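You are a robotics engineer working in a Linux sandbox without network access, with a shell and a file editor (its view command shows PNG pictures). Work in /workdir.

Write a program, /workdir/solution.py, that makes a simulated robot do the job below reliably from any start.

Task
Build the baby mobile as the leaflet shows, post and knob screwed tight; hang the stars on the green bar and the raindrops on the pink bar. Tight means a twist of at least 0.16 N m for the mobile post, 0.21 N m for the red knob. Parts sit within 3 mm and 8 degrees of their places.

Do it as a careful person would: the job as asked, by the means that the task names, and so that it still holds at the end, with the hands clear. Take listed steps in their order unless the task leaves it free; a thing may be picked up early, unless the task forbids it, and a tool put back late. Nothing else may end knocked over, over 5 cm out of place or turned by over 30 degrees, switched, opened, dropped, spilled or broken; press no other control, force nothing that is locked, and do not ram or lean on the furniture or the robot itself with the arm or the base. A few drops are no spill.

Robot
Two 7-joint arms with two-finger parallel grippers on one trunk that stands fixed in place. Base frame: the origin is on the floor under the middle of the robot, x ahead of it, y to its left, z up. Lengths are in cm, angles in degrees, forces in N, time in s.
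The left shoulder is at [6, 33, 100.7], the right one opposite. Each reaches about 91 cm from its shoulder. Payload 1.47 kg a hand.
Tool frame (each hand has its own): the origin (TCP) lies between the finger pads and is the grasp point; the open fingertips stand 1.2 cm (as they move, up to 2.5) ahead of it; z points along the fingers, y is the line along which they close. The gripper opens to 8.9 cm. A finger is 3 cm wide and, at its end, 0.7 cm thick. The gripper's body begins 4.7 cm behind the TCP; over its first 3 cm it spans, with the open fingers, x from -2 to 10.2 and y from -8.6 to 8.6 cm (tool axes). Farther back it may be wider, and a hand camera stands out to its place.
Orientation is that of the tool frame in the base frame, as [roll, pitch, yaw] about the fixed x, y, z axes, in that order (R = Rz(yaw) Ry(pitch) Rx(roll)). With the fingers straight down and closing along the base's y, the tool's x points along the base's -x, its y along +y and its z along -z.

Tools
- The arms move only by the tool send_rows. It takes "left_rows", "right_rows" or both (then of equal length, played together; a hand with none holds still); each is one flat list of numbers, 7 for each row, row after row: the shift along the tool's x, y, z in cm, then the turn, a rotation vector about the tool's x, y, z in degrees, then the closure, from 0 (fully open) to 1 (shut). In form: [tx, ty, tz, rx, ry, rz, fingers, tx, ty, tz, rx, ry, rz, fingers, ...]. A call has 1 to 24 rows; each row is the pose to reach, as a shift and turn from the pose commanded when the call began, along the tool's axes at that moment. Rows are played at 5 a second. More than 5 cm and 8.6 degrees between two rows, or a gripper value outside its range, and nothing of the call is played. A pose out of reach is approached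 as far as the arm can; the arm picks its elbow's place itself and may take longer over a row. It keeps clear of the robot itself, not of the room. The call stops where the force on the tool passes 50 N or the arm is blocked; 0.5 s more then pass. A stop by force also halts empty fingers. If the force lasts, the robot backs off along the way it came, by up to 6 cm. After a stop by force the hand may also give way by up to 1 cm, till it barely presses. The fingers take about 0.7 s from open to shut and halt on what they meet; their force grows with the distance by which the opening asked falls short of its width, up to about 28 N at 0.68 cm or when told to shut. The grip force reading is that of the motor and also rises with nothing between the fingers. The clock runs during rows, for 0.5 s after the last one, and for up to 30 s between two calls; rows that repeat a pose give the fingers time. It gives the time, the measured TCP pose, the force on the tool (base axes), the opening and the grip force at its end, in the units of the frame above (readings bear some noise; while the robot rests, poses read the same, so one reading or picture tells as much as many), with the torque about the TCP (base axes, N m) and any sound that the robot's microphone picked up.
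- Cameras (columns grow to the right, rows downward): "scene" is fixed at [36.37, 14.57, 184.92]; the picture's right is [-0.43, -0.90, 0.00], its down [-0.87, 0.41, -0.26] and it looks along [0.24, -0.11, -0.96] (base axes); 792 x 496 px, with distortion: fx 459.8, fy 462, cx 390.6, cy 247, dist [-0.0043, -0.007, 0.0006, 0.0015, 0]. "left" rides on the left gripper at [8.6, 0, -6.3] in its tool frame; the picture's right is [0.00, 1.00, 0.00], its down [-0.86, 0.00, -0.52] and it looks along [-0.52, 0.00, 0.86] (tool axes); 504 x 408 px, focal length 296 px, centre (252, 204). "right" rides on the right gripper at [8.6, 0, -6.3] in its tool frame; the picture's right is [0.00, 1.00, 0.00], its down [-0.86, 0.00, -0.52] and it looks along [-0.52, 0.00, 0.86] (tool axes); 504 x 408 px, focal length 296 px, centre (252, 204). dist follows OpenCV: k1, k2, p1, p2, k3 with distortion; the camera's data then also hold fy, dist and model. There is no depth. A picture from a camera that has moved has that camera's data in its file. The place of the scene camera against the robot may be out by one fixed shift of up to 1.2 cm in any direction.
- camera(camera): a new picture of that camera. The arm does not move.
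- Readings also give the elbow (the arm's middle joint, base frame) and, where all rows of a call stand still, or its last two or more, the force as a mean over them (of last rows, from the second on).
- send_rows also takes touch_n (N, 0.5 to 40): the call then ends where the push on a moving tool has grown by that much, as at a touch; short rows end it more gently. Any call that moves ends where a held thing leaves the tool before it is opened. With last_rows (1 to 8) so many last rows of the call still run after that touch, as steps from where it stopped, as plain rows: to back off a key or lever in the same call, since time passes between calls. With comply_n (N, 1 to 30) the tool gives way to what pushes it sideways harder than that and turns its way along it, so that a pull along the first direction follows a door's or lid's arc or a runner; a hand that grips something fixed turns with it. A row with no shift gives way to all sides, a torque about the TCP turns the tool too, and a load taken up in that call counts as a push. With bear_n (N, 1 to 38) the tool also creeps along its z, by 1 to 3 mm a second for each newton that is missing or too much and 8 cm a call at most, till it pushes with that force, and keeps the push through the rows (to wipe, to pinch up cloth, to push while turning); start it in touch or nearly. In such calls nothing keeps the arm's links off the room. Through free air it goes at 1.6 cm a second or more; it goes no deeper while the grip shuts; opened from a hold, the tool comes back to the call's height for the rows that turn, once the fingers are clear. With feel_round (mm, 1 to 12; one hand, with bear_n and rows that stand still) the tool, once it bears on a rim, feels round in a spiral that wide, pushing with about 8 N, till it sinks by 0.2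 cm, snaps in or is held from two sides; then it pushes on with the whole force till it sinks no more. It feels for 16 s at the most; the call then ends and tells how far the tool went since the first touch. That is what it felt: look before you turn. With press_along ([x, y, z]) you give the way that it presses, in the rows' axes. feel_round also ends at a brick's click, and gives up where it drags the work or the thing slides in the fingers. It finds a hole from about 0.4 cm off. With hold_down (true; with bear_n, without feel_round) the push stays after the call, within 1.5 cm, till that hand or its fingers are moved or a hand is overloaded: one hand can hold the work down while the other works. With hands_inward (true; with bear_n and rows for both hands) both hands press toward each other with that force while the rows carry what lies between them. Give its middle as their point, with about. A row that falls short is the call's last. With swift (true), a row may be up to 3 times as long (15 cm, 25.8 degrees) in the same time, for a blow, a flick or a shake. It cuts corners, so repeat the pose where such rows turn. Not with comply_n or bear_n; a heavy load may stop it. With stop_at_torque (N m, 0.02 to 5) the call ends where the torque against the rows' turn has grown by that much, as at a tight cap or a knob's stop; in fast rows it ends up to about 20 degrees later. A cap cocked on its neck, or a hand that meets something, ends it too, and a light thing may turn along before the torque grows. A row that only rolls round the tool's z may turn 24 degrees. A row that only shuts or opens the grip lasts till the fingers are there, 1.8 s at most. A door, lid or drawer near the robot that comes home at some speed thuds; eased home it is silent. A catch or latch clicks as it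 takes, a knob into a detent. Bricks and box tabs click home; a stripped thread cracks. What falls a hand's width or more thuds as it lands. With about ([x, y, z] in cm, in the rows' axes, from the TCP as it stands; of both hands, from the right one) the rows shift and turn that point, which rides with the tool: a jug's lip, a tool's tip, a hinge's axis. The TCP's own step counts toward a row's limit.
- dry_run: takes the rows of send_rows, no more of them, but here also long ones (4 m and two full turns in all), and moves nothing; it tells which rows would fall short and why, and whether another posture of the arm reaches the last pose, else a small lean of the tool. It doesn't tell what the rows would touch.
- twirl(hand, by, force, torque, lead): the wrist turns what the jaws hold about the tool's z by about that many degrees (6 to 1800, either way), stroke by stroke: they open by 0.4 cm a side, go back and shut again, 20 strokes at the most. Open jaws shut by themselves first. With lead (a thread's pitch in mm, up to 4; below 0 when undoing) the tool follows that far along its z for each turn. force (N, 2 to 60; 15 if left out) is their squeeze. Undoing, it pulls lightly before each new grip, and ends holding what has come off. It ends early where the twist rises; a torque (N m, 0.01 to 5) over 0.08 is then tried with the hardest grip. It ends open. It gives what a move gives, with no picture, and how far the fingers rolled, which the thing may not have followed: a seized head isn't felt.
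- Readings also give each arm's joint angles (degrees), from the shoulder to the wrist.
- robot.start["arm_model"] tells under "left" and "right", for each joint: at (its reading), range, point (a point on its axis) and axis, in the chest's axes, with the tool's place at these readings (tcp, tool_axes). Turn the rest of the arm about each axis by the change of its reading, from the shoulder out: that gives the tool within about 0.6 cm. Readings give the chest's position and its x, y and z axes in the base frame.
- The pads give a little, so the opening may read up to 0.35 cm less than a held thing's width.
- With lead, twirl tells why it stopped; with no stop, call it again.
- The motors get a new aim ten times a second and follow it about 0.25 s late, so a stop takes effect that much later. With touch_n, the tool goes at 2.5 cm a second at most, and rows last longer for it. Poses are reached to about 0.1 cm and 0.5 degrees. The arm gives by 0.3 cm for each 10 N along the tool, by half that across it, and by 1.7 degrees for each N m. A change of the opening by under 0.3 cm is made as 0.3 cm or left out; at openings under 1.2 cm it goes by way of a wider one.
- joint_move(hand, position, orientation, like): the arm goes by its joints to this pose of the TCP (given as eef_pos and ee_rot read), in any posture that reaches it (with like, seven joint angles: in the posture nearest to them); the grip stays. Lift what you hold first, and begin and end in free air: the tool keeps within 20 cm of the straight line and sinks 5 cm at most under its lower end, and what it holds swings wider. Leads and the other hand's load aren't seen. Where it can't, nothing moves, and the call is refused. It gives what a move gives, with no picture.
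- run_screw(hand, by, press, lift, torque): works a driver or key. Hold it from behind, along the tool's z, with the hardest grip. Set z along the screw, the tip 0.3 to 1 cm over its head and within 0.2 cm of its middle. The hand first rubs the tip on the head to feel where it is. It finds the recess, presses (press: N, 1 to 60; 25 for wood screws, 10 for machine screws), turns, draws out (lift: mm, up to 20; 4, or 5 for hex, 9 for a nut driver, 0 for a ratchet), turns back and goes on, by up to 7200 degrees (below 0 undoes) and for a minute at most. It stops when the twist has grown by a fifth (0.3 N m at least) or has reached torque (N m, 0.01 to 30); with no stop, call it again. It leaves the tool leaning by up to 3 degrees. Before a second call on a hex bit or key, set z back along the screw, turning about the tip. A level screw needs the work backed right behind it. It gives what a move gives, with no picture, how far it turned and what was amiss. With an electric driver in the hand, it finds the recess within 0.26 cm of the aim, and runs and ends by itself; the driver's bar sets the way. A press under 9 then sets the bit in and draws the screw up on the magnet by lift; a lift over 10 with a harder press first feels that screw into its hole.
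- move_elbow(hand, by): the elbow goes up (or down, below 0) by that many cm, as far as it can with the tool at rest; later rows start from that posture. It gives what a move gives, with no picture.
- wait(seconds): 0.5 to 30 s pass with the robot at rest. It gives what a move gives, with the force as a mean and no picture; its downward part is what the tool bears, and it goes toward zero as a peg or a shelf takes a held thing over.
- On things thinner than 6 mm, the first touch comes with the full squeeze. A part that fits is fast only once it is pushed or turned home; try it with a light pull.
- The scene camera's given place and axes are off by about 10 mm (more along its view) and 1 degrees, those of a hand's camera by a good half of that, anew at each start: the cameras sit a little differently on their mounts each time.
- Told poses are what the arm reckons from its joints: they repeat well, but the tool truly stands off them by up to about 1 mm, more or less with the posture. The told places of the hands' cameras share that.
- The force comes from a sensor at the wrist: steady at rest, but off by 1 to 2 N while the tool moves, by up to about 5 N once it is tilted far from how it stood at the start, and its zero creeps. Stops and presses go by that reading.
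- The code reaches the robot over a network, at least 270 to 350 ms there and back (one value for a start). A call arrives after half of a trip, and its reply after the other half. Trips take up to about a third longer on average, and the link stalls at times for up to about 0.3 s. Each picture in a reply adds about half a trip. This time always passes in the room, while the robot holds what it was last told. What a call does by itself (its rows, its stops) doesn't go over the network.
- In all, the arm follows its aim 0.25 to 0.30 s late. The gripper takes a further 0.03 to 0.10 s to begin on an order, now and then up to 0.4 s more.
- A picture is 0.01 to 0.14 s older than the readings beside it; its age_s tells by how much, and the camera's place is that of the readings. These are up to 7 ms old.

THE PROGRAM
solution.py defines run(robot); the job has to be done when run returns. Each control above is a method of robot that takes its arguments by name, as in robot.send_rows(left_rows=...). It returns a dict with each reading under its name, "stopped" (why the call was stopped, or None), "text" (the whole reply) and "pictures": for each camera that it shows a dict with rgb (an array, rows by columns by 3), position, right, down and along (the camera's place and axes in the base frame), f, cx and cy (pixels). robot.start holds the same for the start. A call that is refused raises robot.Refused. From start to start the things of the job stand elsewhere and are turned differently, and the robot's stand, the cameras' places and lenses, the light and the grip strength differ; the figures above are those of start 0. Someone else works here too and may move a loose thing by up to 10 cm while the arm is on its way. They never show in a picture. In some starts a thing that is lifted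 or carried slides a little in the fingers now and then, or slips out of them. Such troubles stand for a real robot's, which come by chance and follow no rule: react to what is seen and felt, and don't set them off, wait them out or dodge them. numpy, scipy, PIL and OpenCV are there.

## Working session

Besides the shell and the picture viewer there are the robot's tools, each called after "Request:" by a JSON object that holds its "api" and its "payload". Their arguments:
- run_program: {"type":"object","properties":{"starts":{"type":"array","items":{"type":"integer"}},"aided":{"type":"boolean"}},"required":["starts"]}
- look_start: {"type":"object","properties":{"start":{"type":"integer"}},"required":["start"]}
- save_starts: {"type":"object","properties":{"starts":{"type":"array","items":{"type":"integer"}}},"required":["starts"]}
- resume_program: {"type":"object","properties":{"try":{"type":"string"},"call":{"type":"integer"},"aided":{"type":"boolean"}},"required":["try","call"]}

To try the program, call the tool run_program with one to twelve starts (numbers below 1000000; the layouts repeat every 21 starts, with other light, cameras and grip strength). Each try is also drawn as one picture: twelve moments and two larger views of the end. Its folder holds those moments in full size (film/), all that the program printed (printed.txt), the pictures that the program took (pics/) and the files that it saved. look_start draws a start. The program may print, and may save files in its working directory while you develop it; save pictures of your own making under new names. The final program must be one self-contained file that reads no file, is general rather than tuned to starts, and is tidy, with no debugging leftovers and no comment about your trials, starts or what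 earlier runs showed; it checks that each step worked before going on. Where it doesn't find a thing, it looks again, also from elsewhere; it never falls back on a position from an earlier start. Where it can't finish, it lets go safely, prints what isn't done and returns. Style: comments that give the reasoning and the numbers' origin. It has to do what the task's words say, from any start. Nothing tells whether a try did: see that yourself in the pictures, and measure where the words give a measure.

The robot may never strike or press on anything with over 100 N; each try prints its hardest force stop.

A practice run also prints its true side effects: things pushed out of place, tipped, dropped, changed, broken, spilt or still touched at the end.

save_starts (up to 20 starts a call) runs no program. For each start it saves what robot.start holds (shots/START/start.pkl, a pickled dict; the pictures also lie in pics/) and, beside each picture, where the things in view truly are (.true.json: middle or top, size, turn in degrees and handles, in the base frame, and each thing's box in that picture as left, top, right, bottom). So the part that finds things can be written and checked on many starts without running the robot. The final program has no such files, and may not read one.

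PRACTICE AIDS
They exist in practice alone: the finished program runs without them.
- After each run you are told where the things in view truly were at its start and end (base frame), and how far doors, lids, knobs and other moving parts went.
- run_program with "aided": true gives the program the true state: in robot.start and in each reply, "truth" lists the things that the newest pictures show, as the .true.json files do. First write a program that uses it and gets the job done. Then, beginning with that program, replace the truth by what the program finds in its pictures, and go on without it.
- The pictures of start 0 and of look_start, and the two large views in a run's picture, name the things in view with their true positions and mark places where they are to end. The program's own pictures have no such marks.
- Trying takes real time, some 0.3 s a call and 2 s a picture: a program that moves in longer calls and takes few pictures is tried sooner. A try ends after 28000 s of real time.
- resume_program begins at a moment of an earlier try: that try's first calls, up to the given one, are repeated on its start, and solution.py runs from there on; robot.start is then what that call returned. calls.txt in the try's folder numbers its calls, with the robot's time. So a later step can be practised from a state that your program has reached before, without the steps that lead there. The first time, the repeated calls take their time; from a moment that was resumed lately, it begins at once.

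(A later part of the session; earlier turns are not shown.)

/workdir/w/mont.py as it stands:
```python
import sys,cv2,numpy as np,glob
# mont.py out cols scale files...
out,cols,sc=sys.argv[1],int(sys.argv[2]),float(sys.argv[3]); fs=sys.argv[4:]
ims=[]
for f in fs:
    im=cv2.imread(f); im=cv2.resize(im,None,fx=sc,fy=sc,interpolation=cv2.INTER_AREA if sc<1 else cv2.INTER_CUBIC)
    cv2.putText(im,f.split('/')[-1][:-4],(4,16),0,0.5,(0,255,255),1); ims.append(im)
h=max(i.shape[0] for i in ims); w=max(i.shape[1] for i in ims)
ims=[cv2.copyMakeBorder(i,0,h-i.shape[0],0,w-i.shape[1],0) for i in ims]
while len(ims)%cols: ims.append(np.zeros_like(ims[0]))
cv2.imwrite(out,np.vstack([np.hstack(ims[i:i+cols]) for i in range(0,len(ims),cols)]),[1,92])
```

```bash
cd /workdir; cat $(ls -d runs/* | tail -1)/printed.txt | grep -v ^STOP | sed 's/TRUE //; s/; the commanded.*//; s/(left hand).*//' | cut -c1-200
```

```text
send_rows [58.42, 0.99, 94.49] [-178.8, -0.3, -120.2] F [-2.9, 2.1, 12.9] T [0.01, -0.16, 0.1] gap 4.49 0.1 q7 -81.4 t: 220.4
  mobile post [58.4, 1.1, 87.8] -7.0 0 [76.4, 99.2]
drum [82.25, 13.11, 77.49] [-179.9, -29.9, -15.3] F [-0.8, -2.0, 0.4] T [0.24, -0.11, 0.17] gap 5.58 27.4 q7 3.9 t: 236.6
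drum over [58.51, 1.14, 103.38] [-179.9, -29.9, -15.4] F [-1.1, -1.3, -0.6] T [0.14, -0.19, 0.13] gap 5.58 27.6 q7 29.8 t: 244.8
  mobile drum [58.6, 1.0, 101.3] -159.0 0 [99.8, 102.9]
down [58.47, 1.1, 102.59] [-179.9, -29.8, -15.4] F [-2.0, -1.4, -0.1] T [0.21, -0.14, 0.16] gap 5.58 28.2 q7 30.4 t: 247.8 | stopped in row 6 
  mobile drum [58.6, 1.0, 100.6] -159.0 0 [99.1, 102.1]
  mobile post [58.4, 1.1, 87.8] -7.0 0 [76.4, 99.2]
send_rows [58.49, 1.09, 102.63] [-179.9, -30.0, -15.3] F [-2.6, -0.8, 3.6] T [0.26, -0.13, 0.16] gap 5.58 28.0 q7 30.5 t: 250.3
  mobile drum [58.6, 1.0, 100.6] -159.0 0 [99.1, 102.1]
  mobile post [58.4, 1.1, 87.8] -7.0 0 [76.4, 99.2]
down [58.44, 1.1, 102.55] [-179.9, -29.8, -15.4] F [-1.7, -1.4, -1.0] T [0.21, -0.15, 0.15] gap 5.58 28.0 q7 30.4 t: 252.1 | stopped in row 3 
  mobile drum [58.6, 1.0, 100.6] -159.0 0 [99.1, 102.1]
  mobile post [58.4, 1.1, 87.8] -7.0 0 [76.4, 99.2]
send_rows [58.47, 1.12, 102.59] [180.0, -30.0, -15.3] F [-2.4, -1.1, 3.3] T [0.24, -0.1, 0.16] gap 5.58 27.8 q7 30.5 t: 254.5
  mobile drum [58.6, 1.0, 100.6] -159.0 0 [99.1, 102.1]
  mobile post [58.4, 1.1, 87.8] -7.0 0 [76.4, 99.2]
down [58.45, 1.1, 102.53] [-179.9, -29.8, -15.3] F [-1.2, -1.8, -0.8] T [0.22, -0.15, 0.16] gap 5.58 27.5 q7 30.5 t: 256.4 | stopped in row 3 
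  mobile drum [58.6, 1.0, 100.6] -159.0 0 [99.0, 102.1]
  mobile post [58.4, 1.1, 87.8] -7.0 0 [76.4, 99.2]
send_rows [58.42, 1.11, 101.75] [-179.9, -29.9, -15.3] F [-1.5, -1.9, -0.3] T [0.23, -0.17, 0.17] gap 5.58 27.9 q7 31.1 t: 258.8
  mobile drum [58.6, 1.0, 99.7] -159.0 0 [98.2, 101.3]
  mobile post [58.4, 1.1, 87.8] -7.0 0 [76.4, 99.2]
  mobile drum [58.4, 1.1, 94.9] -155.0 0 [93.4, 96.4]
  mobile post [58.4, 1.1, 87.8] -7.0 0 [76.4, 99.2]
green [53.94, 25.97, 76.79] [179.8, -0.1, -89.9] F [-0.3, -0.5, 0.0] T [0.04, -0.05, -0.01] gap 2.42 27.2 q7 -80.0 t: 272.9
green over [58.37, 1.16, 102.51] [180.0, -0.1, -90.0] F [0.1, -0.2, -0.8] T [0.06, 0.0, 0.0] gap 2.42 27.7 q7 -55.0 t: 280.5
  green cross bar [58.3, 1.2, 100.5] -90.0 1 [99.7, 101.3]
down [58.38, 1.13, 99.16] [179.9, -0.1, -90.0] F [-0.2, -1.2, 0.2] T [0.06, -0.01, 0.0] gap 2.42 27.8 q7 -54.8 t: 286.5 | stopped in row 19 
  green cross bar [58.3, 1.1, 97.2] -90.0 0 [96.4, 98.0]
  mobile post [58.4, 1.1, 87.8] -7.0 0 [76.4, 99.2]
  green cross bar [58.3, 1.1, 97.2] -90.0 0 [96.4, 98.0]
pink [62.09, 37.07, 76.77] [-179.9, 0.2, -97.1] F [-0.1, -0.5, 0.0] T [0.18, -0.01, 0.01] gap 2.42 28.3 q7 -99.3 t: 299.4
pink over [55.18, 1.02, 102.68] [179.8, -0.3, 1.0] F [0.0, -0.1, -0.8] T [0.03, 0.0, 0.0] gap 2.42 28.0 q7 36.8 t: 307.3
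  pink cross bar [58.4, 1.0, 100.6] -179.0 0 [99.7, 101.5]
down [55.14, 0.97, 99.93] [179.9, -0.2, 1.4] F [-0.1, -0.3, 0.4] T [0.08, -0.01, 0.0] gap 2.42 28.1 q7 37.3 t: 312.5 | stopped in row 17 
  pink cross bar [58.3, 1.0, 98.0] -179.0 0 [97.1, 98.9]
  mobile post [58.4, 1.1, 87.8] -7.0 0 [76.4, 99.2]
send_rows [55.15, 0.96, 99.91] [179.6, -0.4, 1.3] F [-0.9, -0.2, 3.7] T [0.01, -0.05, -0.01] gap 2.42 28.3 q7 37.2 t: 314.9
  pink cross bar [58.4, 1.0, 98.0] -179.0 1 [97.0, 98.9]
  mobile post [58.4, 1.1, 87.8] -7.0 0 [76.4, 99.2]
down [55.16, 0.94, 99.93] [179.8, -0.2, 1.4] F [0.0, -0.2, 0.7] T [0.08, 0.01, 0.0] gap 2.42 28.0 q7 37.3 t: 316.8 | stopped in row 3 
  pink cross bar [58.4, 1.0, 98.0] -179.0 0 [97.1, 98.9]
  mobile post [58.4, 1.1, 87.8] -7.0 0 [76.4, 99.2]
send_rows [55.17, 0.98, 99.91] [179.6, -0.4, 1.3] F [-0.8, -0.7, 4.2] T [0.0, -0.02, -0.02] gap 2.42 28.5 q7 37.1 t: 319.3
  pink cross bar [58.4, 1.0, 98.0] -179.0 1 [97.0, 98.9]
  mobile post [58.4, 1.1, 87.8] -7.0 0 [76.4, 99.2]
down [55.17, 0.97, 99.91] [179.6, -0.5, 1.3] F [0.4, -0.4, 1.0] T [0.08, 0.04, 0.0] gap 2.42 27.8 q7 37.2 t: 321.2 | stopped in row 3 
  pink cross bar [58.4, 1.0, 98.0] -179.0 1 [97.0, 98.9]
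  mobile post [58.4, 1.1, 87.8] -7.0 0 [76.4, 99.2]
send_rows [55.16, 0.94, 99.92] [179.5, -0.2, 1.3] F [-0.6, -0.3, 4.0] T [0.05, -0.02, -0.01] gap 2.42 28.0 q7 37.1 t: 323.6
  pink cross bar [58.4, 1.0, 98.0] -179.0 1 [97.0, 98.9]
  mobile post [58.4, 1.1, 87.8] -7.0 0 [76.4, 99.2]
  mobile drum [58.4, 1.1, 94.9] -153.0 0 [93.4, 96.4]
  green cross bar [58.4, 1.1, 97.2] -89.0 0 [96.4, 98.0]
  pink cross bar [58.4, 1.0, 97.6] -178.0 16 [96.5, 98.8]
  mobile post [58.4, 1.1, 87.8] -7.0 0 [76.4, 99.2]
knob [72.42, 24.14, 76.76] [179.9, -0.3, -0.3] F [0.3, -0.1, -0.1] T [0.03, 0.0, 0.0] gap 3.12 27.9 q7 8.4 t: 338.6
  mobile post [58.4, 1.1, 87.8] -7.0 0 [76.4, 99.2]
  red knob [58.5, 1.1, 101.2] -170.0 0 [99.8, 102.6]
touch [58.53, 0.95, 101.88] [180.0, -0.1, 109.9] F [-0.4, 0.0, 0.0] T [0.06, -0.01, 0.0] gap 3.12 27.7 q7 142.1 t: 352.6 | stopped in row 10 
  mobile post [58.4, 1.1, 87.8] -7.0 0 [76.4, 99.2]
  red knob [58.5, 1.1, 100.5] -171.0 0 [99.1, 101.9]
send_rows [58.52, 1.02, 101.51] [-179.7, 0.1, 26.1] F [-3.2, 1.1, 4.2] T [0.15, 0.08, 0.03] gap 3.12 28.1 q7 61.4 t: 355.4
  mobile post [58.5, 1.1, 87.8] -7.0 1 [76.4, 99.2]
  red knob [58.6, 1.1, 100.1] 104.0 1 [98.7, 101.6]
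send_rows [58.69, 1.25, 101.48] [-179.7, -0.1, -57.7] F [0.5, 3.0, 4.6] T [0.04, 0.1, 0.02] gap 3.12 27.5 q7 -19.1 t: 358.1
  mobile post [58.8, 1.2, 87.8] -11.0 1 [76.4, 99.3]
  red knob [58.7, 1.1, 100.1] 20.0 1 [98.7, 101.5]
send_rows [58.88, 1.2, 101.45] [-179.9, 0.3, -141.7] F [2.6, 2.1, 5.2] T [0.07, -0.11, 0.02] gap 3.12 28.1 q7 -99.3 t: 360.9
  mobile post [58.8, 1.2, 87.8] -13.0 1 [76.4, 99.3]
  red knob [58.7, 1.1, 100.1] -64.0 1 [98.7, 101.5]
```

```bash
cd /workdir/runs/013_start41 && python3 ../../w/mont.py ../../w/a.jpg 3 1 drum0.png drum1.png green0.png green1.png pink1.png pink2.png pink3.png knob1.png knob2.png
```

```text
(no output)
```

View /workdir/w/a.jpg

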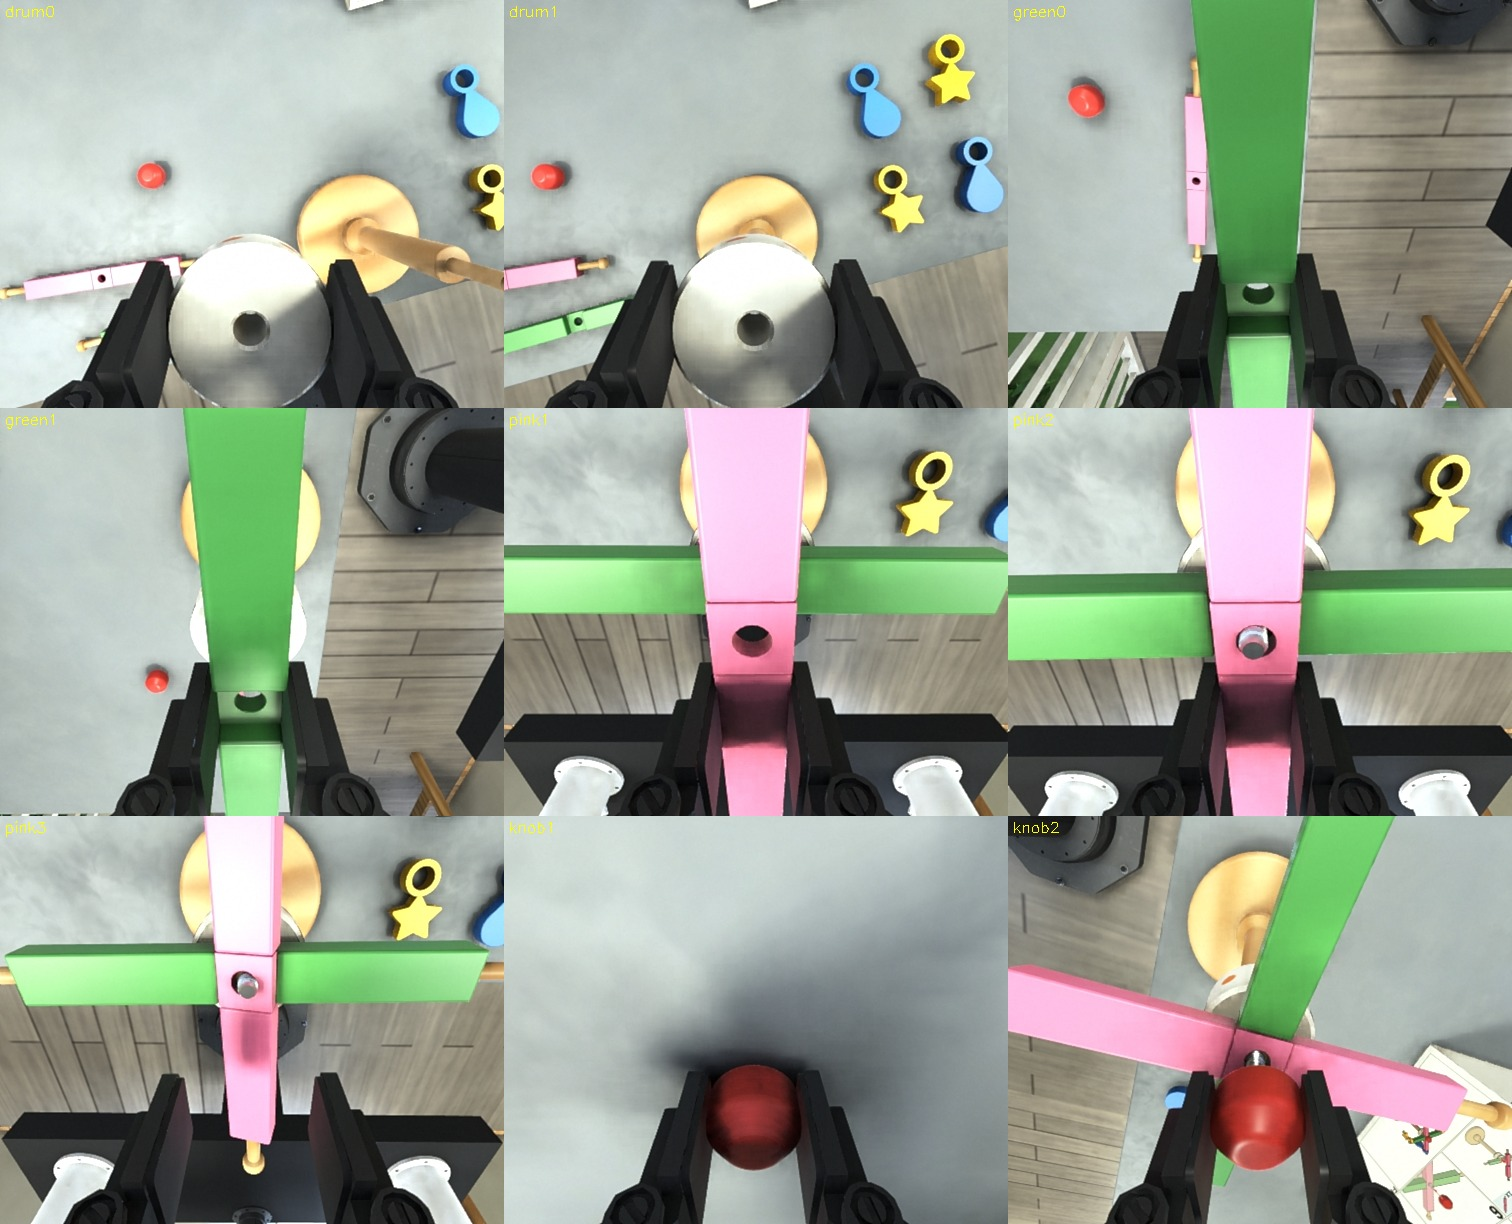

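```bash
cd /workdir; ls; ls w runs; cat w/base.py w/kin.py w/exp.py
```

```text
pics
runs
shots
solution.py
start0
w
runs:
003_start20
004_start20
005_start20
006_start20
007_start20
008_start20
009_start20
010_start20
011_start41
012_start41
013_start41

w:
a.jpg
base.py
e1.py
exp.py
kin.py
mont.py
rect.py
scenes0.jpg
scenes1.jpg
scenes2.jpg
scenes3.jpg
summary.txt
import math, time, pickle, os
import numpy as np, cv2
from scipy.spatial.transform import Rotation as Rot
np.set_printoptions(precision=2, suppress=True, linewidth=160)
def unit(v):
    v=np.asarray(v,float); return v/np.linalg.norm(v)
def rotv(axis,deg): return Rot.from_rotvec(unit(axis)*math.radians(deg)).as_matrix()
def frame(z,x):
    z=unit(z); x=np.asarray(x,float); x=unit(x-z*(x@z)); return np.column_stack([x,np.cross(z,x),z])
DOWN=frame([0,0,-1],[-1,0,0])
CAMP=np.array([8.6,0,-6.3]); CAMR=np.column_stack([[0,1,0],[-0.855,0,-0.519],[-0.519,0,0.855]])
class Arm:
    def __init__(s,robot,side):
        s.r=robot; s.side=side; s.grip=0.0; s.last=robot.start; s.sync(robot.start)
    def sync(s,rep):
        s.p,s.R=s.meas(rep)
    def meas(s,rep=None):
        rep=rep or s.last
        return np.array(rep[s.side+'_eef_pos'],float), Rot.from_euler('xyz',rep[s.side+'_ee_rot'],degrees=True).as_matrix()
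    def rows(s,poses,grip=None):
        out=[]
        for p,R in poses:
            out+=list(s.R.T@(p-s.p))+list(Rot.from_matrix(s.R.T@R).as_rotvec(degrees=True))+[s.grip if grip is None else grip]
        return [float(v) for v in out]
    def play(s,poses,**kw):
        rep=s.r.send_rows(**{s.side+'_rows':s.rows(poses)},**kw)
        s.last=rep
        if rep['stopped'] or kw: s.sync(rep)
        else: s.p,s.R=poses[-1]
        return rep
    def go(s,p=None,R=None,step=4.0,dstep=8.0,**kw):
        p=s.p if p is None else np.asarray(p,float); R=s.R if R is None else R
        rv=Rot.from_matrix(s.R.T@R).as_rotvec()
        n=max(1,math.ceil(np.linalg.norm(p-s.p)/step),math.ceil(math.degrees(np.linalg.norm(rv))/dstep))
        P=[(s.p+(p-s.p)*k/n, s.R@Rot.from_rotvec(rv*k/n).as_matrix()) for k in range(1,n+1)]
        for i in range(0,n,24):
            rep=s.play(P[i:i+24],**kw)
            if rep['stopped']: print('STOP',rep['stopped']); break
        return rep
    def fingers(s,g,n=1):
        s.grip=g; return s.play([(s.p,s.R)]*n)
    def view(s,target,along,dist,down):
        C=frame(along,np.cross(down,along)); R=C@CAMR.T
        R=Rot.from_matrix(R).as_matrix()
        return np.asarray(target)-unit(along)*dist-R@CAMP, R
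def snap(robot,cam,name):
    rep=robot.camera(camera=cam); p=rep['pictures'][cam]
    cv2.imwrite(name+'.png',p['rgb'][:,:,::-1]); pickle.dump(rep,open(name+'.pkl','wb'))
    return rep
def brief(rep):
    print({k:v for k,v in rep.items() if k not in('pictures','truth','arm_model','text')})
class Kin:
    def __init__(s, start, side):
        m=start['arm_model'][side]
        C=np.array(start['chest axes']).T; c=np.array(start['chest position'])
        s.q0=np.radians(m['at']); s.lim=np.radians(m['range'])
        s.pt=np.array(m['point'])@C.T+c; s.ax=np.array([unit(a) for a in m['axis']])@C.T
        s.tcp=C@np.array(m['tcp'])+c; s.R0=Rot.from_matrix(C@np.array(m['tool_axes']).T).as_matrix()
        s.K=np.array([[[0,-a[2],a[1]],[a[2],0,-a[0]],[-a[1],a[0],0]] for a in s.ax]); s.K2=s.K@s.K
    def fk(s,q):
        d=q-s.q0
        Rs=np.eye(3)+np.sin(d)[:,None,None]*s.K+(1-np.cos(d))[:,None,None]*s.K2
        R=np.eye(3); t=np.zeros(3); P=np.empty((7,3)); A=np.empty((7,3))
        for i in range(7):
            P[i]=R@s.pt[i]+t; A[i]=R@s.ax[i]
            R=R@Rs[i]; t=P[i]-R@s.pt[i]
        return R@s.tcp+t, R@s.R0, P, A
    def ik(s,p,R,q,bias=None,it=40):
        q=q.copy()
        for k in range(it):
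            p1,R1,P,A=s.fk(q)
            e=np.r_[(p-p1)/30,Rot.from_matrix(R@R1.T).as_rotvec()]
            n=np.linalg.norm(e)
            if n<1e-3 and (bias is None or k>10): break
            if n>0.4: e*=0.4/n
            J=np.vstack([np.cross(A,p1-P).T/30,A.T])
            Ji=J.T@np.linalg.inv(J@J.T+1e-3*np.eye(6))
            dq=Ji@e
            if bias is not None and k<it-8: dq+=(np.eye(7)-Ji@J)@(0.3*bias(q))
            q=np.clip(q+dq,s.lim[:,0],s.lim[:,1])
        return q,n<3e-3
FWD=frame([0,0,-1],[1,0,0]); UP=np.array([0,0,1.])
def txt(rep):
    return ' | '.join(l for l in rep['text'].split('\n') if not l.startswith(('left_','right_','chest','left joints','right joints')))
def d2(a): return np.array([math.cos(math.radians(a)),math.sin(math.radians(a)),0])
def tip(gap): return np.interp(gap,[0,1.3,2.7,4.5,6.2,8.88],[2.44,2.51,2.53,2.39,2.1,1.26])
class X(Arm):
    def __init__(s,robot,side,model):
        super().__init__(robot,side); s.K=Kin(model,side)
        g=robot.start[side+'_finger_gap']; s.grip=1.0 if robot.start[side+'_finger_force']>8 else max(0,1-g/8.88)
    def play(s,poses,**kw):
        rep=s.r.send_rows(**{s.side+'_rows':s.rows(poses)},**kw)
        s.last=rep; s.sync(rep)
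        if 'short' in rep['text']: print('SHORT',txt(rep))
        return rep
    def call(s,name,**kw):
        rep=getattr(s.r,name)(**kw); s.last=rep; s.sync(rep); s.show(name); return rep
    def show(s,tag=''):
        r=s.last; h=s.side
        print(tag,r[h+'_eef_pos'],r[h+'_ee_rot'],'F',r[h+'_contact_force'],'T',r[h+'_torque'],'gap',r[h+'_finger_gap'],r[h+'_finger_force'],'q7',r[h+'_joint angles'][6],txt(r))
    def best(s,p,R):
        b=None
        az=math.atan2(p[1]-s.K.pt[0][1],p[0]-6)*s.K.ax[0][2]
        for q7 in (-120,0,120):
            q,ok=s.K.ik(p,R,np.r_[az,np.radians([20,0,90,0,70,q7])],bias=lambda q:-q*np.array([0,0,1,0,.3,0,0.1]))
            c=np.sum((q*np.array([0,0,1,0,.5,0,0.3]))**2)
            if ok and (b is None or c<b[0]): b=(c,q)
        assert b, 'no ik'
        return b[1]
    def jm(s,p,R):
        p=np.asarray(p,float); q=s.best(p,R)
        rep=s.r.joint_move(hand=s.side,position=[float(v) for v in p],orientation=[float(v) for v in Rot.from_matrix(R).as_euler('xyz',degrees=True)],like=[float(v) for v in np.degrees(q)])
        s.last=rep; s.sync(rep); return rep
    def gap(s,g): return s.fingers(float(np.clip(1-g/8.88,0,1)))
def truth(robot,*names):
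    rep=robot.camera(camera='scene')
    T=[t for t in rep['truth'] if any(n in t['name'] for n in names)]
    for t in T: print('  TRUE',t['name'],t['centre'],t['yaw'],t['tilt'],t['foot_top_z'])
    return T
MODEL=pickle.load(open('/workdir/shots/20/start.pkl','rb'))
```

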